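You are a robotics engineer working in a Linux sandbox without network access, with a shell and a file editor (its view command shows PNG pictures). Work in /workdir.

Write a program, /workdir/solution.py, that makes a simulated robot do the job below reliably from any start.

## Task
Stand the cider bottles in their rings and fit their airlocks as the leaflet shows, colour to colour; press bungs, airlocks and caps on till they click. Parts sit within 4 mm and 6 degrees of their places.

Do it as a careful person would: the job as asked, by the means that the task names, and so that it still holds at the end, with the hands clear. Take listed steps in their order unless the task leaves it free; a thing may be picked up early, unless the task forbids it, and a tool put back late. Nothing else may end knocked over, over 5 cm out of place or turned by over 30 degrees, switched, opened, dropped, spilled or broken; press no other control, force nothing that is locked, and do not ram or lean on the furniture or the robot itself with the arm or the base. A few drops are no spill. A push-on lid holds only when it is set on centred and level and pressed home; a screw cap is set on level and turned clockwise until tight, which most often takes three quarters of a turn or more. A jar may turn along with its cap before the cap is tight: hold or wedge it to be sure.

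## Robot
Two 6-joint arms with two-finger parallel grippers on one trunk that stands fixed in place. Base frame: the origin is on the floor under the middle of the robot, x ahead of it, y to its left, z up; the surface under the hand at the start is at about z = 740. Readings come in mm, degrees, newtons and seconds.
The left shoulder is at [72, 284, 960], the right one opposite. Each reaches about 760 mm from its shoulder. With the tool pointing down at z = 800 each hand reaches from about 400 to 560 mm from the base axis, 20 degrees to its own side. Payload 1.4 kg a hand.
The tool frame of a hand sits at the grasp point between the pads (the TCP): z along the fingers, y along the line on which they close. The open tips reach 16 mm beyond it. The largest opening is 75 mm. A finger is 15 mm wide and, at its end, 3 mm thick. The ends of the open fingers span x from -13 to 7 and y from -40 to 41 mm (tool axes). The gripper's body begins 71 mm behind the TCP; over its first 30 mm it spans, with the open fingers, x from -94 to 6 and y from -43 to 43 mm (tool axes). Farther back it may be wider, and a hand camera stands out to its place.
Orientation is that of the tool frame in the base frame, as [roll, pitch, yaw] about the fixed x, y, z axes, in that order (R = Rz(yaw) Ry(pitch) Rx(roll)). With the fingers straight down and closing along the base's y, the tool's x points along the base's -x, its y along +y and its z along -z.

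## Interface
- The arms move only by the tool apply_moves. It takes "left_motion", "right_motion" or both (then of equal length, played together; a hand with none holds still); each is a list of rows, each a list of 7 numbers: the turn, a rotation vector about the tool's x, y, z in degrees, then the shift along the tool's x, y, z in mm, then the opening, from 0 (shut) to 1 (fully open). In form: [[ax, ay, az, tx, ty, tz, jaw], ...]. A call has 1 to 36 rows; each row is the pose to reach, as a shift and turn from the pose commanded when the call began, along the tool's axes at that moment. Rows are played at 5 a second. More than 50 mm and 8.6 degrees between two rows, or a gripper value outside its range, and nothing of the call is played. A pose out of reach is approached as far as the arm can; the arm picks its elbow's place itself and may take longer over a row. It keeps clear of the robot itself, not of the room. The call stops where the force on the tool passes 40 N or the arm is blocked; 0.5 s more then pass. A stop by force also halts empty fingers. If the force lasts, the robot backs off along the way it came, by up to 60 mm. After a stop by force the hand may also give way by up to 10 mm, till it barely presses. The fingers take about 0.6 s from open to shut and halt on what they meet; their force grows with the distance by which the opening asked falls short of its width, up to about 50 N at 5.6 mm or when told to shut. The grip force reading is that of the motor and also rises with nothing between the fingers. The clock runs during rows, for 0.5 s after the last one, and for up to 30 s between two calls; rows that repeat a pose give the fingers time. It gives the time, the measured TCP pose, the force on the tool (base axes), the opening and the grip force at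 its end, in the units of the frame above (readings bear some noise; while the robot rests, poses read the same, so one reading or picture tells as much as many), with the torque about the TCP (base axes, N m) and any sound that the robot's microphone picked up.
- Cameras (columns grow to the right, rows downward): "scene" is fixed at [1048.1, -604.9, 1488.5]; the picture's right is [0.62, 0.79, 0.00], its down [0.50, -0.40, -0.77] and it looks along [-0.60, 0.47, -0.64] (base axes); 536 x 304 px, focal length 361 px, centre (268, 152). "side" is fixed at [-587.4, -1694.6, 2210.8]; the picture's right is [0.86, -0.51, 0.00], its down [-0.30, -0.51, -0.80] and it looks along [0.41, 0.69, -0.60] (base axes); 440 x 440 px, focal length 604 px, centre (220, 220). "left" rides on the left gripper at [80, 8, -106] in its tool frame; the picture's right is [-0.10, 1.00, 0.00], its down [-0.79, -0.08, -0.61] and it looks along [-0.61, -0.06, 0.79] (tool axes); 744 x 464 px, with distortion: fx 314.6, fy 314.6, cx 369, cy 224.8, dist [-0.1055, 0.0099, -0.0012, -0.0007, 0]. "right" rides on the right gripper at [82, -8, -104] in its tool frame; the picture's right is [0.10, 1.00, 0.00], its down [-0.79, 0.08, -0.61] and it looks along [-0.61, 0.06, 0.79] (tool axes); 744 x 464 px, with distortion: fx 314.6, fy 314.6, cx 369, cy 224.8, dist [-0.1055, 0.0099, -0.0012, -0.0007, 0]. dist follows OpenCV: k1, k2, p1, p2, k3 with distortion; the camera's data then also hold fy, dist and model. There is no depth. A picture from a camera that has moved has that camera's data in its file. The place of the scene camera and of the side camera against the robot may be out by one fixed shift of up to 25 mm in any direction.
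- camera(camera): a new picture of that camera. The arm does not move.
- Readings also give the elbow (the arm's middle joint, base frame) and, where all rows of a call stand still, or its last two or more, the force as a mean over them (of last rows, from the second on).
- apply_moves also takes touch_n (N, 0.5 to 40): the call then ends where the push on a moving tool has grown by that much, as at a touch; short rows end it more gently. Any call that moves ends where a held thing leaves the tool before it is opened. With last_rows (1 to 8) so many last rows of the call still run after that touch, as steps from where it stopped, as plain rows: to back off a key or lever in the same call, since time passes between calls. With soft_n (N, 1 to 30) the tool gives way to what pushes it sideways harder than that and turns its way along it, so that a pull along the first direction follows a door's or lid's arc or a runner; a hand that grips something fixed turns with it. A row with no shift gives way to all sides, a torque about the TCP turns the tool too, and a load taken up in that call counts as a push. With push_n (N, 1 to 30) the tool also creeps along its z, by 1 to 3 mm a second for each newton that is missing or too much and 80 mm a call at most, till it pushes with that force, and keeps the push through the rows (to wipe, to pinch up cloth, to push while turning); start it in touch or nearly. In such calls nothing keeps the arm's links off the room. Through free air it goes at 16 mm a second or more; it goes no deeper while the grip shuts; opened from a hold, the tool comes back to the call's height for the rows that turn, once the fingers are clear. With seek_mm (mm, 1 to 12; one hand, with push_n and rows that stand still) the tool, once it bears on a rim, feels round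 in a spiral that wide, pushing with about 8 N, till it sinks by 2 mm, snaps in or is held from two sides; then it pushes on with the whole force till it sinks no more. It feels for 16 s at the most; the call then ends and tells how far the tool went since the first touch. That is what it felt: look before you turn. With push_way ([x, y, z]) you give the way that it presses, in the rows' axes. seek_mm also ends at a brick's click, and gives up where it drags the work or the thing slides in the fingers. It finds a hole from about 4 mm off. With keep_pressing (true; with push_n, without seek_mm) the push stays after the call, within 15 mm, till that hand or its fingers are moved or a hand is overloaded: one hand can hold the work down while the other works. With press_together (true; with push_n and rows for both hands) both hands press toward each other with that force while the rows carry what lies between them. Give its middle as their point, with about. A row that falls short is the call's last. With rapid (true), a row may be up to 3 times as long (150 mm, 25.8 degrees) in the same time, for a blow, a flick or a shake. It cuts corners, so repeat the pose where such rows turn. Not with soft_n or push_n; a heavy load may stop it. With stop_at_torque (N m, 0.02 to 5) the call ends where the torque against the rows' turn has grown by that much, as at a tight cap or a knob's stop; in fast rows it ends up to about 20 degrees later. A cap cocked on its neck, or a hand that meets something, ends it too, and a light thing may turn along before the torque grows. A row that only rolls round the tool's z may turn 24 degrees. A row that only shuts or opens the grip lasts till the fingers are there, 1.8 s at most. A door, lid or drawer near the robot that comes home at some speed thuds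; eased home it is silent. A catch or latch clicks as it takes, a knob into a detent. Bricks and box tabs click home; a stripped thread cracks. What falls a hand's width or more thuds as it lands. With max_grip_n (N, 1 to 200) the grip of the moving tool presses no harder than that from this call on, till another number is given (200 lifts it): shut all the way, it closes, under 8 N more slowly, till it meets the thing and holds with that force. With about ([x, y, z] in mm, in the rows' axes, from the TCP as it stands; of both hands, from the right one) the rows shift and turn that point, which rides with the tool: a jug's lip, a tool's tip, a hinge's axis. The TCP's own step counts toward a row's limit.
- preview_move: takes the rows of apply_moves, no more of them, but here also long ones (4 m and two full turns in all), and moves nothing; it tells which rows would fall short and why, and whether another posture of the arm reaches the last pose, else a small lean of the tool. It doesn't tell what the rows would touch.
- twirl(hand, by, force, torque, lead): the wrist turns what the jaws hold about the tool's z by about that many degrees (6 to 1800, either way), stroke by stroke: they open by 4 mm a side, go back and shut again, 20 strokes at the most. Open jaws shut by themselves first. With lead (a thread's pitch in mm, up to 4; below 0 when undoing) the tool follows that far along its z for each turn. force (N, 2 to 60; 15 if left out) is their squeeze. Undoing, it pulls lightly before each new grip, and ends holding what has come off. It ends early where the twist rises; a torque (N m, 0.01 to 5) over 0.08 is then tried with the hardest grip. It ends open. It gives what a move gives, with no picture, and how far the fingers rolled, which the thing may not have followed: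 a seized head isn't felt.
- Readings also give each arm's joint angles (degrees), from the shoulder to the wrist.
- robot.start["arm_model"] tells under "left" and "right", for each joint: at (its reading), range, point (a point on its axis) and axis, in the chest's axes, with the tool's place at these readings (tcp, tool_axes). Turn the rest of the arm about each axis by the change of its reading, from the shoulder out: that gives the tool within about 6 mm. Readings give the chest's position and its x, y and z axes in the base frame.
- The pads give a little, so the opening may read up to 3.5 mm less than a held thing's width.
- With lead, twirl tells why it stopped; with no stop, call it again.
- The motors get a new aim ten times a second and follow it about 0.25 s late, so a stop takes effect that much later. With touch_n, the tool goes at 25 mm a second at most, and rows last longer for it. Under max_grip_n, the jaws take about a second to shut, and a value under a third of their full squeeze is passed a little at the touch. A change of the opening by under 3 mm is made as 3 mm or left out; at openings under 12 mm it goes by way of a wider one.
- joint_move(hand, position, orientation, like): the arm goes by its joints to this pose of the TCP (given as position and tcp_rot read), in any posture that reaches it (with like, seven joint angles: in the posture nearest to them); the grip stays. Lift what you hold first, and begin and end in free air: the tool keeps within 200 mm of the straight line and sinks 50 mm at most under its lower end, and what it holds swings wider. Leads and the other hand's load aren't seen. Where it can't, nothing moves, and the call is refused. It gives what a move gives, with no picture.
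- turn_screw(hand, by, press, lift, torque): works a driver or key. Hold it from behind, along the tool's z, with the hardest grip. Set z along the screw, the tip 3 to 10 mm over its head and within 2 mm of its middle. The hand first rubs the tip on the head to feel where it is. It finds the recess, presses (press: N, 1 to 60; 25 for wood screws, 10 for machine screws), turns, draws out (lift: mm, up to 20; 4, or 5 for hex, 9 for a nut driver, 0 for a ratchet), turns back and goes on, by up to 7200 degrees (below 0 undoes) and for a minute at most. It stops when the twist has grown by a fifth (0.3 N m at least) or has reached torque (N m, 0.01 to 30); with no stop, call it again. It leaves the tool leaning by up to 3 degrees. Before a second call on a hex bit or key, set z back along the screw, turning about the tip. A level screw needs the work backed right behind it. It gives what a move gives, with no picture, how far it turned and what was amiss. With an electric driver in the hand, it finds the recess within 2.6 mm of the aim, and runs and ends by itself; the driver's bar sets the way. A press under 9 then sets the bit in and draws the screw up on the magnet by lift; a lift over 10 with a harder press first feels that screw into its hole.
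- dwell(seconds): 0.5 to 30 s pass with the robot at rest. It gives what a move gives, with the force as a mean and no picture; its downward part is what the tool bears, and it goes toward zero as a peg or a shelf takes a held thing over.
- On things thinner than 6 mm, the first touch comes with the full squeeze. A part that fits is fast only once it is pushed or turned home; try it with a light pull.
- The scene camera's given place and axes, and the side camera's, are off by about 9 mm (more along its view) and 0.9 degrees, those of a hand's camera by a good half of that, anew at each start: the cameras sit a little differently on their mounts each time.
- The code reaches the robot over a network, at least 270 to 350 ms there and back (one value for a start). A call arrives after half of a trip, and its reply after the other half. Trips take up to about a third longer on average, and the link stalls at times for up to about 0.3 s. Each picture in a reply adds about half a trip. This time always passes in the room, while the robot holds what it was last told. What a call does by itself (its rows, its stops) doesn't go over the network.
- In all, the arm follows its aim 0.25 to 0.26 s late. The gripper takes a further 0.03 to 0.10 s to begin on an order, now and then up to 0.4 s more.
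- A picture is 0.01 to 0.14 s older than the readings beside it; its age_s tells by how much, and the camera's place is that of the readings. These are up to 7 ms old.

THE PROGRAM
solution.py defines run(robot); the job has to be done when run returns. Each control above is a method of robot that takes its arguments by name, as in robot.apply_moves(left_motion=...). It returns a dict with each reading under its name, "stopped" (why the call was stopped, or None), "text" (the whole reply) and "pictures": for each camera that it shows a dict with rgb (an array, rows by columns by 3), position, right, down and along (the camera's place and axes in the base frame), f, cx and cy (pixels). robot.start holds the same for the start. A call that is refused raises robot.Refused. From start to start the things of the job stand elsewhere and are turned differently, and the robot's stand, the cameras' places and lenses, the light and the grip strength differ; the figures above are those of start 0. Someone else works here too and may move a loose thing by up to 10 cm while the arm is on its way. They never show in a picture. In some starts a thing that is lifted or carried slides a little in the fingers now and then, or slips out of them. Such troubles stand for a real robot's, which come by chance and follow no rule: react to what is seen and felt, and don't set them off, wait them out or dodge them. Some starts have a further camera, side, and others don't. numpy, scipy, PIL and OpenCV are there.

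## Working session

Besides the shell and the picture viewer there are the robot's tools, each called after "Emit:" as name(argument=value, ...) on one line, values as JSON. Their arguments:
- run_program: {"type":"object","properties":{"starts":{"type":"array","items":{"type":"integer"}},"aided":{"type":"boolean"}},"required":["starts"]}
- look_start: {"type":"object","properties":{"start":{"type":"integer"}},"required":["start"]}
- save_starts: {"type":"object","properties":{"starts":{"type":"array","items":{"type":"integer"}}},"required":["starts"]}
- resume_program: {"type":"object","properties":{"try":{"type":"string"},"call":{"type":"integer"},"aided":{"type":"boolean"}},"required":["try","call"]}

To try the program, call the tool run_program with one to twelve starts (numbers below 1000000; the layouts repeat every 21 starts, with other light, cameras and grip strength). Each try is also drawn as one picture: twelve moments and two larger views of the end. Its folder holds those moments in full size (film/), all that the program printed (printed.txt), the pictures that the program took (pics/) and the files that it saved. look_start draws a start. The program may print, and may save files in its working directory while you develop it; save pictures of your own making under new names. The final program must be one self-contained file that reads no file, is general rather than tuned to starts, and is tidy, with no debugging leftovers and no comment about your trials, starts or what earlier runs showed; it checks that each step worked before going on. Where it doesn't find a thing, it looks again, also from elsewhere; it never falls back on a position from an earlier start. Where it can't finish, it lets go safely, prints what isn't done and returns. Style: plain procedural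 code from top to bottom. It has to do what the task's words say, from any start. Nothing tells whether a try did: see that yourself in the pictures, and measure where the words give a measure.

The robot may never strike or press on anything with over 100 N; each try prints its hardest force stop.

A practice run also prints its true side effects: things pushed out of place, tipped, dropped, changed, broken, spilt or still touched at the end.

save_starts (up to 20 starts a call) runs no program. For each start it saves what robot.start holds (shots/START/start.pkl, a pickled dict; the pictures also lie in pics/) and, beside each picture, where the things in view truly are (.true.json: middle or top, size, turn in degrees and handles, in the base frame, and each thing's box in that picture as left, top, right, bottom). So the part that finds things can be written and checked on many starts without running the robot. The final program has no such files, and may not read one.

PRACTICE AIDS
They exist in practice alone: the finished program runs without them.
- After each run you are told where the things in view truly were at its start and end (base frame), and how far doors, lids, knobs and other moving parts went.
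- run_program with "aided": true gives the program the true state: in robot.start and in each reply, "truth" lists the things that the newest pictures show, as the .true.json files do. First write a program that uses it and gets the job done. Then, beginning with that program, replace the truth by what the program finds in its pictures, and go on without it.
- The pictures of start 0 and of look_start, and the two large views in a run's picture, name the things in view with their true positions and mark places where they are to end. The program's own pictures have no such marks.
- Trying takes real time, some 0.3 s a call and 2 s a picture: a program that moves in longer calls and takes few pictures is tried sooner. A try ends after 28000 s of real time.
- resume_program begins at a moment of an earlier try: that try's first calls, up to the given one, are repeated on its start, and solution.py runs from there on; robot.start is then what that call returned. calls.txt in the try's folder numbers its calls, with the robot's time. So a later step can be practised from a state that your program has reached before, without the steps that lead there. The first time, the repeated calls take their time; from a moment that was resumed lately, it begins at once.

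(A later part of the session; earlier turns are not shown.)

```bash
cd /workdir && cat src/2_see.py src/3_find.py
```

```text
# ---------------------------------------------------------------- the filter

def new_world(robot):
    """Set up both arms and all things of the job, none of them found yet."""
    world.robot, world.clicks, world.leaflet = robot, 0, None
    world.arms = [Record(name=name, base=np.array([60, side * 300, 960.0]), side=side, slot=k * ERRORS,
                         errors=ERROR_MEAN.copy(), last_q=None, trim=np.zeros(6), jaw=1.0, load=None, burden=0.0,
                         parked=False)
                  for k, (name, side) in enumerate((("left", 1), ("right", -1)))]
    names = [(kind, colour) for kind in ("ring", "bottle", "bung", "cap", "airlock") for colour in COLOURS]
    names += [("rack", "yellow")] + [("float", "white")] * 3
    world.things = [Record(kind=kind, colour=colour, slot=2 * ERRORS + 6 * k, pose=None, holder=None, squash=0.0,
                           stack=[kind], seat=None, fitted=False, failures=0, laid_ready=False, seen=False,
                           last_seen=np.array([450, 0, TABLE]), safe_at=0 * X)
                    for k, (kind, colour) in enumerate(names)]
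    world.cov = np.zeros((2 * ERRORS + 6 * len(names),) * 2)
    take_readings(robot.start)
    for arm in world.arms:
        root = np.eye(ERRORS)
        root[FOOT, OFFSET][:3] = -jacobian(arm, HOME, forward(arm, HOME)[0])[:3]
        own = slice(arm.slot, arm.slot + ERRORS)
        world.cov[own, own] = root * ERROR_SIGMA ** 2 @ root.T
        arm.command = read_joints(arm)
        arm.mount = compose(invert(arm.reading), given_pose(robot.start["pictures"][arm.name]))


def the(kind, colour):
    return next(t for t in world.things if t.kind == kind and t.colour == colour)


def slots(thing):
    return slice(thing.slot, thing.slot + 6)


def assume(thing, pose, sigma, holder=None):
    """Forget what was known of a thing's pose and start from this one."""
    thing.pose, thing.holder = pose, holder
    world.cov[slots(thing), :] = world.cov[:, slots(thing)] = 0
    loosen(thing, sigma)


def loosen(thing, sigma):
    """Allow that a thing has shifted and turned: about the TCP if held, about its middle if it lies."""
    root = np.eye(6)
    if thing.holder or not is_standing(thing.pose):
        root[:3, 3:] = np.radians(np.cross(np.eye(3), thing.pose[0] - (0 if thing.holder else middle_of(thing))).T)
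    world.cov[slots(thing), slots(thing)] += root * np.square(sigma, dtype=float) @ root.T


def let_play(arm, q):
    """Joint play is forgotten as the joints travel."""
    if arm.last_q is not None:
        keep = np.exp(-np.abs(q - arm.last_q).max() / 25 - 0.1)
        play = np.arange(ERRORS)[PLAY] + arm.slot
        arm.errors[PLAY] *= keep
        world.cov[play, :] *= keep
        world.cov[:, play] *= keep
        world.cov[play, play] += (1 - keep ** 2) * ERROR_SIGMA[PLAY] ** 2
    arm.last_q = q


def sensitivity(view, thing, pose):
    """How the thing's pose against the camera, and the edge bias, depend on the filter's state."""
    A = np.zeros((11, len(world.cov)))
    own = A[:, view.arm.slot:view.arm.slot + ERRORS]
    R = view.tool[1]
    own[:3, MOUNT] = np.hstack([-R, -np.radians(np.cross(R.T, pose[0] - view.camera[0]).T)])
    own[3:6, MOUNT] = np.hstack([0 * R, -R])
    own[6, BIAS] = 1
    if thing.holder:
        A[:6, slots(thing)] = np.kron(np.eye(2), R)
    else:
        own[:6, OFFSET] = own[:6, PLAY] = -jacobian(view.arm, view.q, pose[0])
        own[:6, SAG] = own[:6, OFFSET] * weight_torques(view.arm, view.q)
        own[:6, FOOT] = -np.eye(6)
        own[:3, FOOT][:, 3:] = -np.radians(np.cross(np.eye(3), pose[0] - view.arm.base).T)
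        A[:6, slots(thing)] = np.eye(6)
    return A


def correct(step):
    for arm in world.arms:
        arm.errors += step[arm.slot:arm.slot + ERRORS]
    for thing in world.things:
        if thing.pose:
            thing.pose = moved(thing.pose, step[slots(thing)])


def moved(pose, twist):
    return pose[0] + twist[:3], turn(twist[3:6]) @ pose[1]


def absorb(view, match):
    """Take a match into the filter."""
    gain = world.cov @ match.A.T
    correct(gain @ match.pull)
    world.cov -= gain @ match.weight @ gain.T
    world.cov = (world.cov + world.cov.T) / 2
    place_camera(view)


# ---------------------------------------------------------------- pictures

def take_readings(reply):
    for arm in world.arms:
        roll, pitch, yaw = reply[arm.name + "_tcp_rot"]
        arm.reading = np.array(reply[arm.name + "_position"], float), turn(Z * yaw) @ turn(Y * pitch) @ turn(X * roll)
        arm.width = reply[arm.name + "_gripper_width"]


def read_joints(arm):
    return inverse(arm, *arm.reading)


def given_pose(picture):
    u, _, vt = np.linalg.svd(np.array([picture["right"], picture["down"], picture["along"]], float).T)
    return np.array(picture["position"], float), u @ vt


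def make_view(arm, picture):
    """A picture with its camera and its colour fields; the camera's given place renews the arm's reading."""
    arm.reading = compose(given_pose(picture), invert(arm.mount))
    view = Record(arm=arm, lens=picture, q=read_joints(arm), width=arm.width)
    view.rgb = cv2.GaussianBlur(picture["rgb"].astype(np.float32), (0, 0), 0.6)
    r, g, b = cv2.split(cv2.GaussianBlur(view.rgb, (0, 0), 0.6))
    scale = np.maximum(np.maximum(r, g), b) + 20
    tints = {"red": r - g - 1.2 * np.maximum(g - b, 0), "green": g - np.maximum(r, b),
             "blue": b - np.maximum(r, 0.5 * (r + g)), "yellow": g - b - np.maximum(r - g, 0)}
    view.tints = {colour: tint / scale for colour, tint in tints.items()}
    for tint in view.tints.values():
        tint -= np.median(tint[:200:4, ::4])
    view.tints["dark"] = -np.log(scale) / 3
    place_camera(view)
    return view


def place_camera(view):
    view.tool = true_pose(view.arm, view.q)
    view.camera = compose(view.tool, moved(view.arm.mount, view.arm.errors[MOUNT]))


def project(view, points):
    local = (points - view.camera[0]) @ view.camera[1]
    depth = np.maximum(local[..., 2], 1)
    x, y = local[..., 0] / depth, local[..., 1] / depth
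    k1, k2, p1, p2, k3 = view.lens["dist"]
    r2 = np.minimum(x * x + y * y, 4)
    gain = 1 + r2 * (k1 + r2 * (k2 + r2 * k3))
    u = x * gain + 2 * p1 * x * y + p2 * (r2 + 2 * x * x)
    v = y * gain + 2 * p2 * x * y + p1 * (r2 + 2 * y * y)
    return np.stack([view.lens["f"] * u + view.lens["cx"], view.lens["fy"] * v + view.lens["cy"]], -1)


def cast(view, pixels, height):
    """The points at this height that these pixels show."""
    lens = view.lens
    K = np.array([[lens["f"], 0, lens["cx"]], [0, lens["fy"], lens["cy"]], [0, 0, 1]])
    flat = cv2.undistortPoints(np.reshape(pixels, (-1, 1, 2)).astype(float), K, np.array(lens["dist"], float))[:, 0]
    rays = np.c_[flat, np.ones(len(flat))] @ view.camera[1].T
    return view.camera[0] + rays * ((height - view.camera[0][2]) / np.minimum(rays[:, 2:], -1e-3))


def sample(image, pixels):
    grid = pixels.reshape(len(pixels), -1, 2).astype(np.float32)
    values = cv2.remap(image, grid, None, cv2.INTER_LINEAR, borderMode=cv2.BORDER_REPLICATE)
    return values.reshape(pixels.shape[:-1] + image.shape[2:])


def lookup(mask, pixels):
    u, v = np.rint(pixels).astype(int).T
    return mask[np.clip(v, 0, mask.shape[0] - 1), np.clip(u, 0, mask.shape[1] - 1)]


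def in_front(view, points):
    return ((points - view.camera[0]) @ view.camera[1][:, 2]).min() > 10


def rim(view, points):
    """Points every few pixels round a convex piece's silhouette, and the way the silhouette runs."""
    local = (points - view.camera[0]) @ view.camera[1]
    flat = (local[:, :2] / np.maximum(local[:, 2:], 10) * view.lens["f"]).astype(np.float32)
    corners = cv2.convexHull(flat, returnPoints=False).ravel()
    corners = np.r_[corners, corners[0]]
    lengths = norm(np.diff(flat[corners], axis=0)) + 1e-6
    marks = np.r_[0, np.cumsum(lengths)]
    at = np.linspace(0, marks[-1], int(np.clip(marks[-1] / 3, 12, 90)), endpoint=False) + 1e-7
    k = np.searchsorted(marks, at) - 1
    runs = np.diff(points[corners], axis=0)[k]
    return points[corners][k] + runs * ((at - marks[k]) / lengths[k])[:, None], unit(runs)


def paint(mask, view, points, value):
    cv2.fillPoly(mask, [np.clip(project(view, points) * 8, -3e4, 3e4).astype(np.int32)], value, shift=3)


def pose_in(view, thing):
    return compose(view.tool, thing.pose) if thing.holder else thing.pose


def pieces_of(thing, pose):
    """The convex pieces of a thing and of what is fitted to it; a held one is squashed between the jaws."""
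    parts = [(kind, SEAT[kind] if k else 0) for k, kind in enumerate(thing.stack) if k == 0 or kind != "float"]
    R = pose[1] @ (np.eye(3) - thing.squash * np.outer(*thing.pose[1][[1, 1]])) if thing.holder else pose[1]
    return [(pose[0] + (points + Z * height) @ R.T, coloured)
            for kind, height in parts for points, coloured in PIECES[kind]]


def paint_thing(mask, view, thing):
    for points, _ in pieces_of(thing, pose_in(view, thing)):
        paint(mask, view, rim(view, points)[0], 1)


def mark_hidden(view):
    """Note what the palm hides, what the whole hand hides, and the foremost thing and colour at each pixel."""
    mask = np.ones(view.rgb.shape[:2], np.uint8)
    mask[1:-1, 1:-1] = 0
    grow = np.ones((9, 9), np.uint8)
    paint(mask, view, rim(view, view.tool[0] + PALM @ view.tool[1].T)[0], 1)
    view.behind_palm = cv2.dilate(mask, grow)
    for side in (1, -1):
        paint(mask, view, rim(view, view.tool[0] + finger(FINGER_BODY, view.width, side) @ view.tool[1].T)[0], 1)
    if view.arm.load:
        paint_thing(mask, view, view.arm.load)
    view.behind_hand = cv2.dilate(mask, grow)
    view.nearest, view.owner, view.hue = np.full(mask.shape, 1e6, np.float32), np.zeros_like(mask), np.zeros_like(mask)
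    pieces = [(1e6 if thing.kind == "ring" else norm(points.mean(0) - view.camera[0]), points, coloured, thing)
              for thing in world.things if thing.pose and not thing.holder
              for points, coloured in pieces_of(thing, thing.pose)]
    for distance, points, coloured, thing in sorted(pieces, key=lambda piece: -piece[0]):
        if in_front(view, points):
            points = rim(view, points)[0]
            paint(view.nearest, view, points, distance)
            paint(view.owner, view, points, thing.slot)
            paint(view.hue, view, points, coloured * HUES.index(thing.colour))


def normals_at(view, points, runs):
    pixels = project(view, points)
    tangents = unit(project(view, points + 0.05 * runs) - pixels)
    return pixels, np.c_[tangents[:, 1], -tangents[:, 0]]


def outline(view, thing, pose):
    """The visible border of a thing's colour: points, pixels, outward normals, share in view, and a mask."""
    if thing.kind == "fingers":
        at = np.r_[np.linspace(0.2, 0.9, 8), 1.4, 1.6, 2.5, 2.5, np.linspace(3.15, 3.85, 8), np.linspace(4.2, 4.8, 6)]
        k = at.astype(int)
        runs = np.diff(FINGER_EDGE, axis=0)[k]
        edge = FINGER_EDGE[k] + runs * (at - k)[:, None]
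        points = pose[0] + np.vstack([finger(edge, view.width, side) for side in (1, -1)]) @ pose[1].T
        runs = np.vstack([runs, runs * [-1, 1, -1]]) @ pose[1].T
        return Record(points=points, share=1.0, **dict(zip(("pixels", "normals"), normals_at(view, points, runs))))
    pieces = sorted(pieces_of(thing, pose), key=lambda piece: -norm(piece[0].mean(0) - view.camera[0]))
    ids, rims = np.zeros(view.rgb.shape[:2], np.uint8), []
    for k, (points, coloured) in enumerate(pieces, 1):
        points, runs = rim(view, points)
        paint(ids, view, points, k)
        rims.append((points, runs, np.full(len(points), k)))
    points, runs, own = map(np.concatenate, zip(*rims))
    pixels, normals = normals_at(view, points, runs)
    coloured = np.array([False] + [piece[1] for piece in pieces])
    inside, outside = lookup(ids, pixels - 1.5 * normals), lookup(ids, pixels + 2 * normals)
    border = (inside == own) & (outside < own) & (coloured[own] != coloured[outside])
    shown = border & (lookup(view.behind_palm if thing.holder else view.behind_hand, pixels) == 0)
    covered = lookup(view.nearest, pixels) < norm(points - view.camera[0]) + 3
    shown &= ~covered | (lookup(view.owner, pixels) == thing.slot)
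    normals[~coloured[own]] *= -1
    beside = pixels + 2.5 * normals
    shown &= (lookup(view.hue, beside) != HUES.index(thing.colour)) | (lookup(view.owner, beside) == thing.slot)
    return Record(points=points[shown], pixels=pixels[shown], normals=normals[shown],
                  share=shown.sum() / max(border.sum(), len(own) * 0.25), ids=ids, coloured=coloured)


def contrast(view, colour, inner, outer):
    """0 to 1: how much these pairs of pixels look like the inside and the outside of a thing."""
    if colour == "white":
        a, b = sample(view.rgb, inner), sample(view.rgb, outer)
        pale = np.clip((a.min(-1) / (a.max(-1) + 1) - 0.5) * 10, 0, 1)
        return pale * np.clip((norm(a - b) / (norm(b) + 60) - 0.015) / 0.06, 0, 1)
    a, b = sample(view.tints[colour], inner), sample(view.tints[colour], outer)
    step = (a - b) / (0.15 + 0.3 * np.maximum(b, 0))
    return np.clip(step * (2 if colour == "yellow" else 1), 0, 1)


def best_shift(view, colour, line, reach):
    """The shift of an outline, within so many pixels, that lays it best on edges of this colour."""
    steps = np.linspace(-reach, reach, 2 * int(min(reach / 1.5, 20) + 1) + 1)
    shifts = np.stack(np.meshgrid(steps, steps), -1).reshape(-1, 2)
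    every = len(line.pixels) // 50 + 1
    pixels, normals = line.pixels[::every] + shifts[:, None], line.normals[::every] * max(2, reach / 15)
    scores = contrast(view, colour, pixels - normals, pixels + normals).mean(1) - 0.03 * norm(shifts) / reach
    return shifts[scores.argmax()], scores.max()


def edge_offsets(view, colour, line, span):
    """For each outline point, how far along its normal the edge lies, and whether there is one."""
    at = np.arange(-span - 2, span + 2.01, 0.5)
    pixels = line.pixels[:, None] + at[:, None] * line.normals[:, None]
    rgb = sample(view.rgb, pixels)
    gate = contrast(view, colour, pixels[:, :-8], pixels[:, 8:])
    strength = gate * norm(rgb[:, 2:-6] - rgb[:, 6:-2]) / (1 + (at[4:-4] / span) ** 2)
    k, rows = strength.argmax(1), np.arange(len(rgb))
    window = rgb[rows[:, None], k[:, None] + np.arange(9)]
    slope = np.maximum((np.diff(window, axis=1) * (window[:, -1] - window[:, 0])[:, None]).sum(-1), 0) ** 2 + 1e-6
    offsets = at[k + 4] + (slope * np.arange(-1.75, 2, 0.5)).sum(1) / slope.sum(1)
    return offsets, (gate[rows, k] > 0.45) & (np.abs(offsets) < span)


def fit(view, thing, reach=None):
    """Fit a thing's outline to the picture, starting from and held by what the filter knows.

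    The unknowns are its shift and turn, the edge bias, this outline's own shift and bias, and its squash.
    """
    start = pose_in(view, thing)
    line = outline(view, thing, start)
    if len(line.points) < 10 or line.share < 0.25:
< truncated 9 characters >eturn None
    A = sensitivity(view, thing, start)
    scale = view.lens["f"] / norm(line.points.mean(0) - view.camera[0])
    give = 0.3 * thing.squash if thing.holder else 0
    prior = A @ world.cov @ A.T + np.diag(np.r_[np.zeros(7), 0.25, 0.25, 0.2 + 0.12 * scale, give] ** 2)
    bias, jaws = view.arm.errors[BIAS], view.tool[1][:, 1]
    twist, pose = np.zeros(11), start
    for span in (None, 4, 2.5, 2):
        slope = np.stack([((project(view, line.points + 0.05 * axis) - line.pixels) * line.normals).sum(1) / 0.05
                          for axis in (X, Y, Z)], 1)
        ones, spokes = np.ones(len(slope)), line.points - pose[0]
        J = np.c_[slope, np.radians(np.cross(spokes, slope)), ones, line.normals, ones, (spokes @ jaws) * (slope @ jaws)]
        if span is None:
            reach = reach or np.clip(3.5 * np.sqrt(np.percentile(((J @ prior) * J).sum(1), 80)), 3, 70)
            shift, quality = best_shift(view, thing.colour, line, reach)
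            if quality < 0.3:
                return None
            misses, weights = line.normals @ shift, ones / 4
        else:
            offsets, found = edge_offsets(view, thing.colour, line, span + (span == 4) * min(reach / 8, 3))
            misses = offsets - bias - J[:, 6:] @ twist[6:]
            weights = found / 0.25 * min(1, 60 / len(ones))
        target, trust = misses + J @ twist, weights
        for _ in range(4):
            info = J.T @ (J * trust[:, None])
            ease = np.linalg.inv(np.eye(11) + info @ prior)
            pull = ease @ (J.T @ (trust * target))
            misses = target - J @ prior @ pull
            trust = weights / (1 + (misses / ((span or 4) * 0.3)) ** 2)
        twist = prior @ pull
        pose = moved(start, twist)
        if span != 2:
            line = outline(view, thing, pose)
            if len(line.points) < 10:
                return None
    good = found & (np.abs(misses) < 0.7 + 0.2 * scale)
    return Record(score=good.mean(), count=good.sum(), surprise=np.sqrt(max(pull @ twist, 0)), pose=pose, line=line,
                  A=A, pull=pull, weight=ease @ info, misses=misses, found=found)


def looks_right(view, thing, match):
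    """Whether a fitted outline is filled as this kind of thing would be."""
    line, (p, R) = match.line, match.pose
    free = (view.behind_palm if thing.holder else view.behind_hand) == 0
    free &= (view.nearest > norm(p - view.camera[0])) | (view.owner == thing.slot)
    if thing.colour != "white":
        tint = view.tints[thing.colour]
        floor, least, most = {"ring": (0.25, 0.15, 0.92), "bottle": (0.08, 0.55, 1)}.get(thing.kind, (0.08, 0.7, 1))
        inside = tint[line.coloured[line.ids] & free]
        if not len(inside) or not least <= (inside > floor).mean() <= most:
            return False
    if thing.kind in ("bung", "cap") and R[:, 2] @ unit(view.camera[0] - p) > 0.4:
        top = p + R[:, 2] * LENGTH[thing.kind]
        pixels = project(view, top + np.vstack([0 * X, lathe((0, 11.5))]) @ R.T)
        light = sample(view.rgb, pixels).sum(1)
        return not lookup(free, pixels)[0] or (light[0] < 0.82 * np.median(light[1:])) == (thing.kind == "bung")
    return True


def calibrate_on_fingers(arm, views):
    """Find where the camera sits on the hand from the outline of the open fingers."""
    picture = dict(views[-1].lens, rgb=np.mean([view.lens["rgb"] for view in views], axis=0))
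    view = make_view(Record(**vars(arm)), picture)
    view.width = np.mean([view.width for view in views])
    fingers = Record(kind="fingers", colour="dark", pose=(0 * X, np.eye(3)), holder=arm, squash=0.0,
                     slot=len(world.cov) - 6)
    for _ in range(2):
        match = fit(view, fingers, 45)
        if match:
            absorb(view, match)


# ---------------------------------------------------------------- finding things

# For each kind: the height of the middle of its colour, and the least area of it (mm2) worth a try.
PATCH = {"ring": (15, 1500), "bottle": (50, 900), "bung": (18, 450), "cap": (10, 550), "airlock": (17, 600),
         "float": (30, 150), "rack": (25, 4000)}


def in_workspace(points):
    reach = np.min([norm((points - arm.base)[..., :2]) for arm in world.arms], axis=0)
    return (reach < 790) & ((points[..., 0] > 130) | (np.abs(points[..., 1]) > 450))


def paleness(view):
    """How much bluer than its surroundings each pixel is: white things stand out from wood."""
    if "white" not in view.tints:
        blue = view.rgb[..., 2]
        view.tints["white"] = blue / (cv2.medianBlur(blue.astype(np.uint8), 61) + 8.0) - 1
    return view.tints["white"]


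def seeds(view, thing, explained):
    """Middles of the patches of a thing's colour that no known thing explains."""
    tint, least = (paleness(view), 0.04) if thing.colour == "white" else (view.tints[thing.colour], 0.17)
    mask = (tint > least * (0.5 if thing.colour == "yellow" else 1)) & (explained == 0) & (view.behind_hand == 0)
    mask = cv2.morphologyEx(mask.astype(np.uint8), cv2.MORPH_OPEN, np.ones((2, 2) if thing.kind == "ring" else (3, 3)))
    height, area = PATCH[thing.kind]
    height += TRAY if thing.kind == "ring" else TABLE
    found = []
    for contour in cv2.findContours(mask, cv2.RETR_EXTERNAL, cv2.CHAIN_APPROX_NONE)[0]:
        if len(contour) < 12:
            continue
        corner = contour[:, 0].min(0) - 1
        patch = np.zeros(contour[:, 0].max(0)[::-1] - corner[::-1] + 2, np.uint8)
        cv2.fillPoly(patch, [contour - corner], 1)
        middle = np.argwhere(patch).mean(0)[::-1] + corner
        centre, *beside = cast(view, middle + np.array([[0, 0], [1, 0], [0, 1]]), height)
        scale = view.lens["f"] / norm(centre - view.camera[0])
        size = patch.sum() / scale ** 2
        if not in_workspace(centre) or size < area * (0.25 if thing.kind in ("bung", "cap") else 0.7) or (thing.colour == "white" and size > 4000):
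            continue
        found.append(centre)
        if size > 3 * area and thing.kind in ("bung", "cap", "airlock", "float"):
            depth = cv2.distanceTransform(patch, cv2.DIST_L2, 3)
            for _ in range(4):
                _, deepest, _, at = cv2.minMaxLoc(depth)
                point = cast(view, at + corner, height)[0]
                if deepest > 0.4 * RADIUS[thing.kind] * scale and norm(point - centre) > 14:
                    found.append(point)
                cv2.circle(depth, at, int(28 * scale), 0, -1)
    return found


def resting_poses(thing, seed):
    """Poses, with their spread, in which a thing may rest round this point."""
    ground = np.r_[seed[:2], TRAY if thing.kind == "ring" else TABLE]
    if thing.kind == "airlock":
        return [((ground + 17 * Z + 52 * level(yaw), lying(yaw)), [200, 200, 3, 6, 6, 30]) for yaw in range(0, 360, 24)]
    if thing.kind == "rack":
        return [((ground, turn(Z * yaw)), [200, 200, 0.5, 0.2, 0.2, 30]) for yaw in range(0, 180, 12)]
    return [((ground, np.eye(3)), [200, 200, 0.4, 0.3, 0.3, 0])]


def is_clear(thing, pose):
    """No other loose thing is known to be at this very place."""
    return all(other is thing or not other.pose or other.holder or other.kind == "ring"
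               or norm(middle_of(other) - middle_of(thing, pose)) > (32 if other.kind == "bottle" else 16)
               for other in world.things)


def middle_of(thing, pose=None):
    p, R = pose or thing.pose
    return p + R[:, 2] * LENGTH.get(thing.kind, 30) / 2


def on_axis(thing, height):
    return thing.pose[0] + thing.pose[1][:, 2] * height


def remember():
    return world.cov.copy(), [arm.errors.copy() for arm in world.arms], [thing.pose for thing in world.things]


def restore(memory):
    world.cov = memory[0].copy()
    for arm, errors in zip(world.arms, memory[1]):
        arm.errors = errors.copy()
    for thing, pose in zip(world.things, memory[2]):
        thing.pose = pose


def candidates(view, thing, near=None):
    """Poses in which a thing would explain an unexplained patch of its colour, the best first."""
    explained = np.zeros_like(view.behind_hand)
    for other in world.things:
        if other.pose and other is not thing and not other.holder:
            paint_thing(explained, view, other)
    tries, found, memory = [], [], remember()
    for seed in seeds(view, thing, cv2.dilate(explained, np.ones((3, 3)))):
        if near is None or norm((seed - near)[:2]) < 150:
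            reach = 20 * view.lens["f"] / norm(seed - view.camera[0])
            lines = [(outline(view, thing, pose), pose, sigma) for pose, sigma in resting_poses(thing, seed)]
            ranked = [(best_shift(view, thing.colour, line, reach)[1], pose, sigma, reach)
                      for line, pose, sigma in lines if line.share > 0.35 and len(line.points) >= 10]
            tries += sorted(ranked, key=lambda t: -t[0])[:5]
    for _, pose, sigma, reach in sorted(tries, key=lambda t: -t[0])[:10]:
        assume(thing, pose, sigma)
        match = fit(view, thing, reach)
        if (match and match.score > 0.65 and match.line.share > 0.35 and match.surprise < 4
                and is_clear(thing, match.pose) and looks_right(view, thing, match)):
            found.append((match, pose, sigma))
        restore(memory)
    return sorted(found, key=lambda f: -f[0].score * f[0].line.share)


def track(view, thing):
    """Match a known thing where it is expected."""
    match = fit(view, thing)
    if match and match.score > 0.5 and match.count >= 10 and match.surprise < 4.5 and (
            thing.holder or len(thing.stack) > 1 or looks_right(view, thing, match)):
        absorb(view, match)
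        return match


def study(view):
    """Update all things that a picture shows, and note which they are."""
    let_play(view.arm, view.q)
    place_camera(view)
    mark_hidden(view)
    for thing in world.things:
        thing.seen = bool(thing.pose and thing.holder in (None, view.arm) and track(view, thing))


def support(thing, views):
    """How strongly these pictures speak for the thing's pose (above 0) or against it."""
    total = 0.0
    for view in views:
        place_camera(view)
        share = outline(view, thing, thing.pose).share
        if share > 0.3:
            match = track(view, thing)
            total += share * ((match.score ** 2 if match else 0) - 0.3)
    return total


def locate(thing, views, near=None):
    """Find a thing afresh: of all poses that some picture suggests, take the one that most pictures bear out."""
    thing.pose = thing.holder = None
    for view in views:
        place_camera(view)
        mark_hidden(view)
    memory, tried, best = remember(), [], (0.2, None)
    for view in views:
        place_camera(view)
        for match, pose, sigma in candidates(view, thing, near):
            if all(norm(match.pose[0] - p) > 5 for p in tried):
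                tried.append(match.pose[0])
                assume(thing, pose, sigma)
                absorb(view, match)
                total = match.line.share * (match.score ** 2 - 0.3) + support(thing, [v for v in views if v is not view])
                best = max(best, (total, remember()), key=lambda b: b[0])
                restore(memory)
                place_camera(view)
        if best[0] > 4:
            break
    restore(best[1] or memory)
    return best[1] is not None


def find_askew(view, thing):
    """Find a part that has come to sit askew on its stack; tells whether it does."""
    memory, middle, found = remember(), middle_of(thing) + 4 * Z, []
    for lean in [0 * X, *(22 * level(np.arange(0, 360, 60.0)))]:
        pose = middle - turn(lean)[:, 2] * min(LENGTH[thing.kind] / 2, 13) - Z * max(LENGTH[thing.kind] / 2 - 13, 0), turn(lean)
        assume(thing, pose, [5, 5, 4, 10, 10, 0])
        match = fit(view, thing)
        if match and match.score > 0.7 and match.surprise < 4 and looks_right(view, thing, match):
            absorb(view, match)
            found.append((match.score, remember()))
        restore(memory)
        place_camera(view)
    if found:
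        restore(max(found, key=lambda f: f[0])[1])
    return bool(found)


def shows_float(view, bottle):
    """Whether the white top of a float shows in a stack's cup."""
    top = on_axis(bottle, SEAT["float"] + LENGTH["float"])
    away = unit((top - view.camera[0]) * [1, 1, 0])
    rgb = sample(view.rgb, project(view, top + 4 * away + lathe((0, 2), (0, 4))))
    return (rgb.min(1) / (rgb.max(1) + 1) > 0.72).mean() > 0.5


def find_leaflet(views):
    """The standing leaflet as a leaning box (pose, half sizes), from its bottom edge; None if no picture shows it."""
    edges = []
    for view in views:
        place_camera(view)
        pale = (paleness(view) > 0.07) & (view.behind_hand == 0) & (view.owner == 0)
        pale = cv2.morphologyEx(pale.astype(np.uint8), cv2.MORPH_OPEN, np.ones((2, 2)))
        for contour in cv2.findContours(pale, cv2.RETR_EXTERNAL, cv2.CHAIN_APPROX_SIMPLE)[0]:
            corners = cast(view, cv2.approxPolyDP(cv2.convexHull(contour), 4, True), TABLE)
            for a, b in zip(corners, np.roll(corners, 1, 0)):
                middle, back = (a + b) / 2, unit(np.cross(Z, b - a))
                back *= np.sign(back @ middle)
                faces_robot = back @ unit(middle * [1, 1, 0]) > 0.8 and 550 < norm(middle[:2]) < 950
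                if 150 < norm(a - b) < 460 and faces_robot and ((corners - middle) @ back).max() > 100:
                    edges.append((a, b, back))
    if not edges:
        return None
    ends = np.array([edge[:2] for edge in edges])
    on_line = [np.abs((ends - a) @ back).max(1) < 10 for a, _, back in edges]
    best = int(np.argmax([norm(ends[on, 0] - ends[on, 1]).sum() for on in on_line]))
    R = turn(Z * heading(edges[best][2])) @ turn(Y * 18)
    across = (ends[on_line[best]] - edges[best][0]) @ R[:, 1]
    centre = edges[best][0] + R @ [50, (across.min() + across.max()) / 2, 140]
    return (centre, R), np.array([50, max(np.ptp(across) / 2, 210), 160])


def map_table(views):
    """Calibrate both arms on their survey pictures and find all things in them."""
    for arm in world.arms:
        calibrate_on_fingers(arm, [view for view in views if view.arm is arm])
    blank = world.cov.copy()
    plain = [thing for thing in world.things if thing.kind in ("bung", "cap")]
    for view in views:
        study(view)
        for thing in plain:
            for match, pose, sigma in [] if thing.pose else candidates(view, thing)[:1]:
                if match.score > 0.85 and match.line.share > 0.9:
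                    assume(thing, pose, sigma)
                    absorb(view, match)
    for thing in world.things:
        if thing.pose is None or support(thing, views) < 1:
            locate(thing, views)
    world.cov = blank
    for thing in world.things:
        if thing.pose:
            assume(thing, thing.pose, np.minimum(resting_poses(thing, X)[0][1], 4))
    for view in views:
        study(view)
    world.leaflet = find_leaflet(views)
```

```bash
cd /workdir && cat src/4_plan.py
```

```text
# ---------------------------------------------------------------- collisions

def finger_balls():
    balls = []
    for z in (14.5, 7, 0, -12, -24, -37, -52):
        r = np.interp(z, [-55, -35, -12.7, 14.5], [11.3, 8.3, 3.6, 1.5])
        back = np.interp(z, [-52, -45, -10, 14.5], [-60, -55, -26, -6.5])
        balls += [[x, r, z, r] for x in np.linspace(6 - r, back + r, 3)]
    return np.array(balls)


# The hand as balls (x, y, z, radius) in the tool frame: one finger, then palm, wrist and camera.
FINGER_BALLS = finger_balls()
HAND_BALLS = np.array([[x, y, -86, 17] for x in (-9, -33, -57, -81) for y in (-28, 0, 28)]
                      + [[-86, y, -68, 11] for y in (-32, 0, 32)] + [[-44, y, -118, 30] for y in (-15, 15)]
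                      + [[-44, 0, -166, 36], [15, 0, -112, 18], [50, 0, -112, 18], [88, -8, -116, 15], [88, 8, -116, 15]])
TABLE_SLAB = Record(pose=(np.array([0, 0, TABLE - 500]), np.eye(3)), half=np.array([3e3, 3e3, 500]), spare=0)
# The robot's own platform, trunk and shoulders, with the room that it keeps from them.
BODY = [Record(pose=(np.array(centre), np.eye(3)), half=np.array(half), spare=spare) for centre, half, spare in (
    ((0, 0, 828), (142, 412, 5), 40), ((0, 0, 1200), (40, 400), 50),
    ((60, 300, 950), (60, 120), 14), ((60, -300, 950), (60, 120), 14))]


def solids_of(thing, pose=None, stack=None, spare=4):
    """Boxes (three half sizes) and cylinders (two) that stand for a thing, with the room to spare round them."""
    pose = pose or thing.pose
    if thing.kind == "rack":
        return [Record(pose=compose(pose, (15 * Z, np.eye(3))), half=np.array([90, 30, 15]), spare=0)]
    solids = []
    for k, kind in enumerate(stack or thing.stack):
        for radius, low, high in CYLINDERS[kind]:
            centre = Z * ((SEAT[kind] if k else 0) + (low + high) / 2)
            solids.append(Record(pose=compose(pose, (centre, np.eye(3))), half=np.array([radius, (high - low) / 2]),
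                                 spare=spare * (thing.kind == "bottle")))
    return solids


def tray_pose():
    rings = [the("ring", colour).pose[0] for colour in COLOURS]
    span = max((a - b for a in rings for b in rings), key=norm)
    return np.r_[np.mean(rings, axis=0)[:2], TABLE], turn(Z * heading(span))


def scene(*without):
    """Everything that an arm could hit."""
    solids = [TABLE_SLAB]
    if all(the("ring", colour).pose for colour in COLOURS):
        solids += [Record(pose=tray_pose(), half=np.array(half), spare=0) for half in ([150, 47, 20], [176, 10, 6])]
    if world.leaflet:
        solids.append(Record(pose=world.leaflet[0], half=world.leaflet[1], spare=0))
    for thing in world.things:
        if thing.pose and not thing.holder and thing not in without:
            solids += solids_of(thing)
    return solids


def gaps(points, radii, solids, enough=70):
    """Distance of each ball from the nearest solid."""
    flat, radii = points.reshape(-1, 3), np.broadcast_to(radii, points.shape[:-1]).ravel()
    nearest = np.full(len(flat), float(enough))
    for solid in solids:
        (centre, R), size = solid.pose, norm(solid.half) + solid.spare
        near = np.flatnonzero(flat[:, 2] - radii < centre[2] + size + nearest)
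        near = near[norm(flat[near] - centre) - radii[near] < size + nearest[near]]
        local = np.abs((flat[near] - centre) @ R)
        beyond = (np.c_[norm(local[:, :2]), local[:, 2]] if len(solid.half) == 2 else local) - solid.half
        distance = norm(np.maximum(beyond, 0)) + np.minimum(beyond.max(1), 0) - radii[near] - solid.spare
        nearest[near] = np.minimum(nearest[near], distance)
    return nearest.reshape(points.shape[:-1])


def balls_of(kind, pose):
    """Balls that fill a round thing."""
    balls = []
    for radius, low, high in CYLINDERS[kind]:
        r = min(radius, (high - low) / 2, 12)
        hoop = (radius - r) * level(np.arange(0, 360, 45.0 if radius > r else 360.0))
        balls += [np.r_[pose[0] + pose[1] @ (point + Z * h), r]
                  for h in np.linspace(low + r, high - r, int((high - low) / 30) + 2) for point in hoop]
    return np.array(balls)


def joints_for(arm, p, R):
    """About the joint readings at which the tool truly has these poses."""
    shift, back = invert(foot_error(arm))
    return inverse(arm, shift + p @ back.T, back @ R) - joint_error(arm, HOME)


def freedom(q):
    """Degrees to the nearest joint limit."""
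    return np.minimum(q - LIMITS[0], LIMITS[1] - q).min(-1)


def clearance(arm, p, R, width, solids, load=None):
    """Least distance of arm, hand and load from the solids at each tool pose; very low out of reach."""
    q = joints_for(arm, p, R)
    room, fine = np.full(len(p), -99.0), freedom(q) > -1.5
    if fine.any():
        p, R, q, width = p[fine], R[fine], q[fine], np.broadcast_to(width, fine.shape)[fine]
        balls = np.vstack([FINGER_BALLS, FINGER_BALLS * [1, -1, 1, 1], HAND_BALLS] + ([] if load is None else [load]))
        sides = np.sign(balls[:, 1]) * (np.arange(len(balls)) < 2 * len(FINGER_BALLS))
        centres = balls[:, :3] + (width[:, None] * sides / 2)[..., None] * Y
        ahead = level(q[:, 0])
        upper, last = (np.sin(a) * ahead + np.cos(a) * Z for a in np.radians([q[:, 1:2], q[:, 1:4].sum(1)[:, None]]))
        elbow = arm.base + LINKS[0, 0] * ahead + LINKS[1, 2] * upper
        wrist = p - R @ LINKS[5] - LINKS[3, 2] * last
        links = [elbow - 100 * upper, wrist + 37 * last] + [elbow + (wrist - elbow) * s for s in np.linspace(0, 1, 7)]
        hand = p[:, None] + centres @ R.transpose(0, 2, 1)
        least = gaps(np.hstack([hand, np.stack(links, 1)]), np.r_[balls[:, 3], [40] * len(links)], solids).min(1)
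        close = norm(hand[..., :2].mean(1) * [1, 0.45]) < 380
        least[close] -= 99 * (gaps(hand[close], balls[:, 3], BODY, 1).min(1) < 0)
        room[fine] = least
    return room


# ---------------------------------------------------------------- paths

# A hand's place: heading, distance and height from its shoulder's axis, azimuth against that heading, tilt and bank.
PLACE_SCALE = np.array([7, 1, 1, 3, 4, 3.0])


def place_of(arm, pose):
    p, R = pose
    yaw, azimuth, bank = heading(p - arm.base), heading(R[:, 1]) - 90, np.degrees(np.arcsin(R[2, 1]))
    tilt = np.degrees(np.arctan2(R[:, 2] @ level(azimuth), -R[:, 0] @ level(azimuth)))
    return np.array([yaw, norm((p - arm.base)[:2]), p[2], wrap(azimuth - yaw), tilt, bank])


def poses_at(arm, places):
    yaw, distance, height, swing, tilt, bank = np.moveaxis(places, -1, 0)
    p = arm.base * [1, 1, 0] + level(yaw) * distance[..., None] + Z * height[..., None]
    return p, aimed(yaw + swing, tilt, bank)


def own_side(arm, yaw, distance, height, swing, tilt):
    """A place whose angles count outward from the robot's middle."""
    return np.array([arm.side * yaw, distance, height, arm.side * swing, tilt, 0.0])


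def parking(arm):
    return own_side(arm, 35, 250, 1100, 0, 28)


def detours(place, upright):
    """A place itself, then places above and behind it, some with the hand turned straight ahead."""
    shifts = np.c_[block((0, -12, 12), (0, -50, -110, -180, -250), (0, 50, 110, 170, 230, 290)), np.zeros((90, 3))]
    turns = [(0, place[4])] if upright else [(0, 22), (0, 45), (place[3] * 0.7, 40)]
    return np.vstack([place + shifts] + [(place + shifts) * [1, 1, 1, 0, 0, 0] + [0, 0, 0, *t, 0] for t in turns])


def find_path(arm, start, goal, width, solids, load=None, upright=False):
    """Places along a short way from start to goal that keeps well clear of everything; None if there is none."""
    solids = solids + [Record(pose=TABLE_SLAB.pose, half=TABLE_SLAB.half, spare=15)]
    ends = np.array([start, goal])
    end_room = clearance(arm, *poses_at(arm, ends), width, solids, load)
    if end_room[1] < -25:
        return None

    def room_along(a, b):
        """The least room on the way, apart from what has to be put up with near the ends."""
        steps = a + np.linspace(0, 1, int(norm((b - a) * PLACE_SCALE) / 14) + 3)[1:, None] * (b - a)
        excused = (end_room - 1.5 + 0.2 * norm((steps[:, None] - ends) * PLACE_SCALE)).min(1)
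        room = clearance(arm, *poses_at(arm, steps), width, solids, load)
        return np.min(room, where=room < excused, initial=70)

    if room_along(start, goal) > 40:
        return ends
    vias = [detours(end, upright) for end in ends]
    rooms = [np.r_[70, clearance(arm, *poses_at(arm, via[1:]), width, solids, load)] for via in vias]
    known = [np.arange(len(via)) == 0 for via in vias]
    first, last = (norm((via - via[0]) * PLACE_SCALE) + 50 * ~at_end for via, at_end in zip(vias, known))
    lengths = first[:, None] + last + norm((vias[0][:, None] - vias[1]) * PLACE_SCALE)
    order = np.transpose(np.unravel_index(np.argsort(lengths, axis=None), lengths.shape))
    for margin in (40, 22, 10):
        tries = skip = 0
        for pair in order[(rooms[0][order[:, 0]] > margin) & (rooms[1][order[:, 1]] > margin)]:
            for via, room, done, k in zip(vias, rooms, known, pair):
                if not done[k] and min(rooms[0][pair[0]], rooms[1][pair[1]]) > margin:
                    room[k], done[k] = room_along(via[0], via[k]), True
            if min(rooms[0][pair[0]], rooms[1][pair[1]]) > margin and (skip := skip - 1) < 0:
                if room_along(vias[0][pair[0]], vias[1][pair[1]]) > margin:
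                    return [start] + [via[k] for via, k in zip(vias, pair) if k] + [goal]
                tries += 1
                skip = tries ** 2 // 100
    return None


# ---------------------------------------------------------------- grasps

# Where each kind is held: height on its axis, how far beyond the TCP that point lies, and the squeeze (N).
HOLD = {"bottle": (131.5, 4, 40), "bung": (20.5, 10, 14), "airlock": (42, 4, 15), "float": (33, 10, 12), "cap": (11, 10, 12)}
GIRTH = {"bottle": 34, "bung": 34, "airlock": 34, "float": 22, "cap": 40}
MOUTH = {"bottle": 20, "bung": 145, "airlock": 159, "float": 225, "cap": 225}  # where a foot enters, over the tray
RELEASE = dict(SEAT, float=206)                                               # where that foot is let go
PRESS = {"bung": (26, 19), "airlock": (60, 54), "cap": (14, 22)}                # height pressed at, and the opening
PRESS_GAP = {"bung": 18, "airlock": 42, "cap": 18}                            # where the hand looks first, above that
LEAN = {"bottle": 0.3, "bung": 1.5, "airlock": 3, "float": 1, "cap": 1.5}     # how far a part may lean when set on
HOVER, STANDOFF, EASY, BOTTLE_WEIGHT = 14, 65, 8, 4.3


def way_back(R, kind=None):
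    """The direction in which a hand draws back from a grasp; from a bottle, so that the label stays in view."""
    return unit(0.55 * R[..., 0] + 0.15 * Z - R[..., 2] if kind == "bottle" else Z - R[..., 2])


def upright_tilt(axis):
    """The tool's tilt at which this direction of the tool frame points up."""
    return np.degrees(np.arctan2(-axis[..., 0], -axis[..., 2]))


def ground_frame(pose):
    """A level frame at a thing's foot, turned with it if it lies."""
    return pose[0], np.eye(3) if is_standing(pose) else turn(Z * heading(-pose[1][:, 2]))


def grasp_choices(kind, pose, towards, awkward):
    """Columns of: azimuth, tilt, bank, skew of the jaws, height on the thing's axis, girth there, mm short of it."""
    height, girth = HOLD[kind][0], GIRTH[kind]
    if is_standing(pose):
        azimuths, holds = towards + np.arange(-110, 111, 10.0), [(height if pose[1][2, 2] > 0 else 8, girth)]
        banks, skews, shorts = [0], [0], [0, 0.17 * girth, 0.26 * girth][:2 + awkward]
    else:
        azimuths, holds = heading(-pose[1][:, 2]) + np.array([0, 180]), [(height, girth)]
        banks, skews, shorts = [0], [0], [0]
        if awkward and kind == "airlock":
            holds += [(56, girth), (72, girth), (19, 17)]
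        if awkward:
            banks, skews = [0, -10, 10, -20, 20, -28, 28], [0, -15, 15, -30, 30, -42, 42]
    grid = np.meshgrid(azimuths, np.r_[-32:36:4, 36:57:2.0], banks, skews, np.arange(len(holds)), shorts)
    azimuth, tilt, bank, skew, hold, short = (a.ravel() for a in grid)
    return np.vstack([azimuth + skew, tilt, bank, skew, np.array(holds).T[:, hold], short])


def grasps(arm, thing, pose, solids, awkward=False):
    """The ways to take a thing that are in reach and clear, the best first."""
    kind, towards = thing.kind, heading(pose[0] - arm.base)
    azimuth, tilt, bank, skew, height, girth, short = choices = grasp_choices(kind, pose, towards, awkward)
    R = aimed(azimuth, tilt, bank)
    depth = np.minimum(HOLD[kind][1] + np.abs(bank) / 3.5, 11)
    point = pose[0] + pose[1][:, 2] * height[:, None]
    p = point - R[..., 2] * depth[:, None] - level(azimuth) * short[:, None]
    slack = freedom(joints_for(arm, p, R))
    keep = (slack > 2 - awkward) & ((short == 0) | (norm((p - arm.base)[:, :2]) > 560))
    keep &= (np.abs(skew) <= 15) | np.isin(height, (56, 19))
    p, R, point, slack = p[keep], R[keep], point[keep], slack[keep]
    azimuth, tilt, bank, skew, height, girth, short = choices[:, keep]
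    own = solids_of(thing, pose, spare=0)
    above = [solid for solid in solids if solid is not TABLE_SLAB]
    found = []
    for extra in (20, 9):
        width = np.minimum(girth / np.cos(np.radians(skew)) + 15 * np.abs(np.tan(np.radians(skew))) + extra, 75)
        shut = np.where(skew == 0, girth + 8, width)
        fine = (clearance(arm, p, R, width, [TABLE_SLAB]) > 1) & (clearance(arm, p, R, shut, own) > 0.5)
        room = np.where(fine, 70.0, -99.0)
        for back in (0, 15, 35, STANDOFF):
            ok = room > 1
            way = p[ok] + back * way_back(R[ok], kind)
            room[ok] = np.minimum(room[ok], clearance(arm, way, R[ok], width[ok], above) - back / 15)
        cost = (np.abs(wrap(azimuth - towards)) / 60 + np.abs(tilt - (34 if kind == "bottle" else 15)) / 20 + 12 / np.clip(room, 1, 14) + short / 2
                + 6 / slack + (extra < 20) + (bank / 12) ** 2 + (skew / 18) ** 2 + 2 * (girth < GIRTH[kind]))
        cost += np.random.default_rng(thing.failures).uniform(-1, 1, len(cost)) * min(thing.failures, 3) / 2
        for k in np.flatnonzero(room > 1):
            square = compose(invert((p[k], R[k])), (point[k], turn(Z * skew[k])))
            found.append(Record(arm=arm, width=width[k], girth=girth[k], cost=cost[k], skew=skew[k],
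                                tool=compose(invert(ground_frame(pose)), (p[k], R[k])),
                                held=compose(square, (pose[0] - point[k], pose[1])), info=choices[:, keep][:, k]))
    return sorted(found, key=lambda grasp: grasp.cost)


def holding(held, foot, R):
    """Tool pose(s) that put a held thing's foot here."""
    return foot - R @ held[0], R


def fitting(arm, kind, held, base, solids, spare=6):
    """The best (cost, tool rotation) with which to fit a held thing to the stack at base; None if there is none."""
    tilt = upright_tilt(held[1][:, 2])
    if not -10 < tilt < 84:
        return None
    swing, best_tilt = np.arange(-60, 61, 10.0), 66 if tilt > 58 else 34 if kind == "bottle" else min(tilt, 30)
    azimuth = heading(base - arm.base) + swing
    low, R = holding(held, base + Z * RELEASE[kind], aimed(azimuth, tilt))
    high = low + Z * (MOUTH[kind] + HOVER + 4 - RELEASE[kind])
    room = np.minimum(clearance(arm, low, R, GIRTH[kind] + 20, solids),
                      clearance(arm, high - 30 * level(azimuth), R, GIRTH[kind], solids, balls_of(kind, held)))
    slack = freedom(joints_for(arm, high, R))
    cost = np.abs(swing) / 40 + 20 / np.clip(room, 1, 25) + 10 / np.maximum(slack, 1) + abs(tilt - best_tilt) / 13
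    cost[(room < spare / 2) | (slack < spare)] = np.inf
    return (cost.min(), R[cost.argmin()]) if np.isfinite(cost.min()) else None


def direct_grasps(thing, pose, base, here, there):
    """The grasps with which one hand can both take a thing and fit it, among these solids here and there."""
    found = []
    for arm in world.arms:
        fits = {}
        for grasp in grasps(arm, thing, pose, here) if norm((base - arm.base)[:2]) < 640 else []:
            key = round(upright_tilt(grasp.held[1][:, 2]))
            if grasp.cost > EASY:
                break
            if key not in fits:
                fits[key] = fitting(arm, thing.kind, grasp.held, base, there)
            if fits[key]:
                grasp.cost += fits[key][0]
                found.append(grasp)
    return sorted(found, key=lambda grasp: grasp.cost)


def first_open(thing, options, solids):
    """The first of these grasps to which there is a way from afar."""
    shut = []
    for grasp in options:
        p, R = compose(ground_frame(thing.pose), grasp.tool)
        if len(shut) < 10 and not any(arm is grasp.arm and norm(angles(R @ other.T)) < 14 for arm, other in shut):
            goal = place_of(grasp.arm, (p + STANDOFF * way_back(R, thing.kind), R))
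            if find_path(grasp.arm, parking(grasp.arm), goal, grasp.width, solids) is not None:
                return grasp
            shut.append((grasp.arm, R))
    return None


def any_grasps(thing, solids):
    """The grasps of either hand, with awkward ones if need be; the best first."""
    found = []
    for awkward in (False, True):
        found += [grasp for arm in world.arms for grasp in grasps(arm, thing, thing.pose, solids, awkward)]
        if any(grasp.cost < EASY for grasp in found):
            break
    return sorted(found, key=lambda grasp: grasp.cost)


def any_grasp(thing, solids):
    return first_open(thing, any_grasps(thing, solids), solids)


def pressing(kind, base, solids, handy):
    """The arm, tool pose and opening with which best to press a part home."""
    height, width = PRESS[kind]
    swing, tilt = (a.ravel() for a in np.meshgrid(np.arange(-40, 41, 10.0), np.arange(4, 45, 2.0)))
    options = []
    for arm in world.arms:
        R = aimed(heading(base - arm.base) + swing, tilt)
        p = base + Z * (SEAT[kind] + height) - R @ ([0, 0, 4] if kind == "airlock" else [4, 0, 14.6])
        slack = freedom(joints_for(arm, p + Z * PRESS_GAP[kind], R))
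        room = clearance(arm, p, R, width, solids)
        cost = np.abs(swing) / 20 + tilt / 10 + 20 / np.clip(room, 1, 25) + 8 / np.maximum(slack, 1) + (arm is not handy)
        options += [(cost[k], arm, (p[k], R[k])) for k in np.flatnonzero((room > 4) & (slack > 4))]
    if not options:
        raise Setback("no room to press it")
    return min(options, key=lambda option: option[0])[1:] + (width,)


def table_grid():
    """Points on the part of the table over which the things are spread."""
    centre, R = tray_pose()
    spread = (np.array([middle_of(thing) for thing in world.things if thing.pose]) - centre) @ R
    xs, ys = (np.linspace(low, high, int((high - low) / 24) + 2) for low, high in zip(spread.min(0)[:2], spread.max(0)))
    return centre + block(xs, ys, (0,)) @ R.T


def resting_place(arm, thing, base, later, keep_clear=None):
    """Where to put a held thing down so that it is easy to fit: its pose and the tool's rotation."""
    here = scene()
    room = gaps(world.table + 20 * Z, 0, [solid for solid in here + later if solid is not TABLE_SLAB], 120)
    spots, room = world.table[room > 50], room[room > 50]
    shared = np.max([norm((spots - other.base)[:, :2]) for other in world.arms], axis=0) < 500
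    upright = upright_tilt(thing.pose[1][:, 2])
    fitter = min(world.arms, key=lambda other: norm(base - other.base))
    tries = []
    for turned in (0, 90, -90):
        tilt = wrap(upright + turned)
        if abs(tilt) > 57 or (thing.kind, bool(turned)) in (("airlock", False), ("bottle", True)):
            continue
        k, swing = (a.ravel() for a in np.meshgrid(np.arange(len(spots)), np.arange(-100, 101, 20.0)))
        azimuth = heading(spots[k] - arm.base) + swing
        R = aimed(azimuth, tilt)
        axis = Z * (not turned) - level(azimuth) * np.sign(turned)
        foot = spots[k] + (Z * RADIUS[thing.kind] - axis * LENGTH[thing.kind] / 2) * bool(turned)
        outward = spots[k] - fitter.base
        cost = (np.abs(swing) / 80 + 150 / room[k] + shared[k] + np.abs(norm(outward[:, :2]) - 350) / 60
                + 1.5 * bool(turned) * (1 + np.maximum(0.3 - (axis * unit(outward)).sum(1), 0) * 2)
                + 8 / np.clip(freedom(joints_for(arm, *holding(thing.pose, foot, R))), 0.1, 20))
        if keep_clear:
            cost += 9 * (norm((spots[k] - middle_of(keep_clear))[:, :2]) < 230)
        order = np.argsort(cost)[:600]
        p = holding(thing.pose, foot[order], R[order])[0]
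        fine = clearance(arm, p, R[order], GIRTH[thing.kind] + 20, [TABLE_SLAB]) > 0
        for lift in (25, 60):
            fine &= clearance(arm, p + Z * lift, R[order], GIRTH[thing.kind] + 20, here) > 18
        tries += [(cost[j], (foot[j], aligning(Z, axis[j])), R[j]) for j in order[fine][:60:4]]
    if not tries:
        raise Setback("no free place to put it down")
    rated = []
    for cost, pose, R in sorted(tries, key=lambda t: t[0]):
        onward = direct_grasps(thing, pose, base, here + later, later)
        rated.append((cost / 2 + (onward[0].cost if onward else 50), pose, R))
        if sum(rating[0] < 50 for rating in rated) >= 4:
            break
    return min(rated, key=lambda rating: rating[0])[1:]
```

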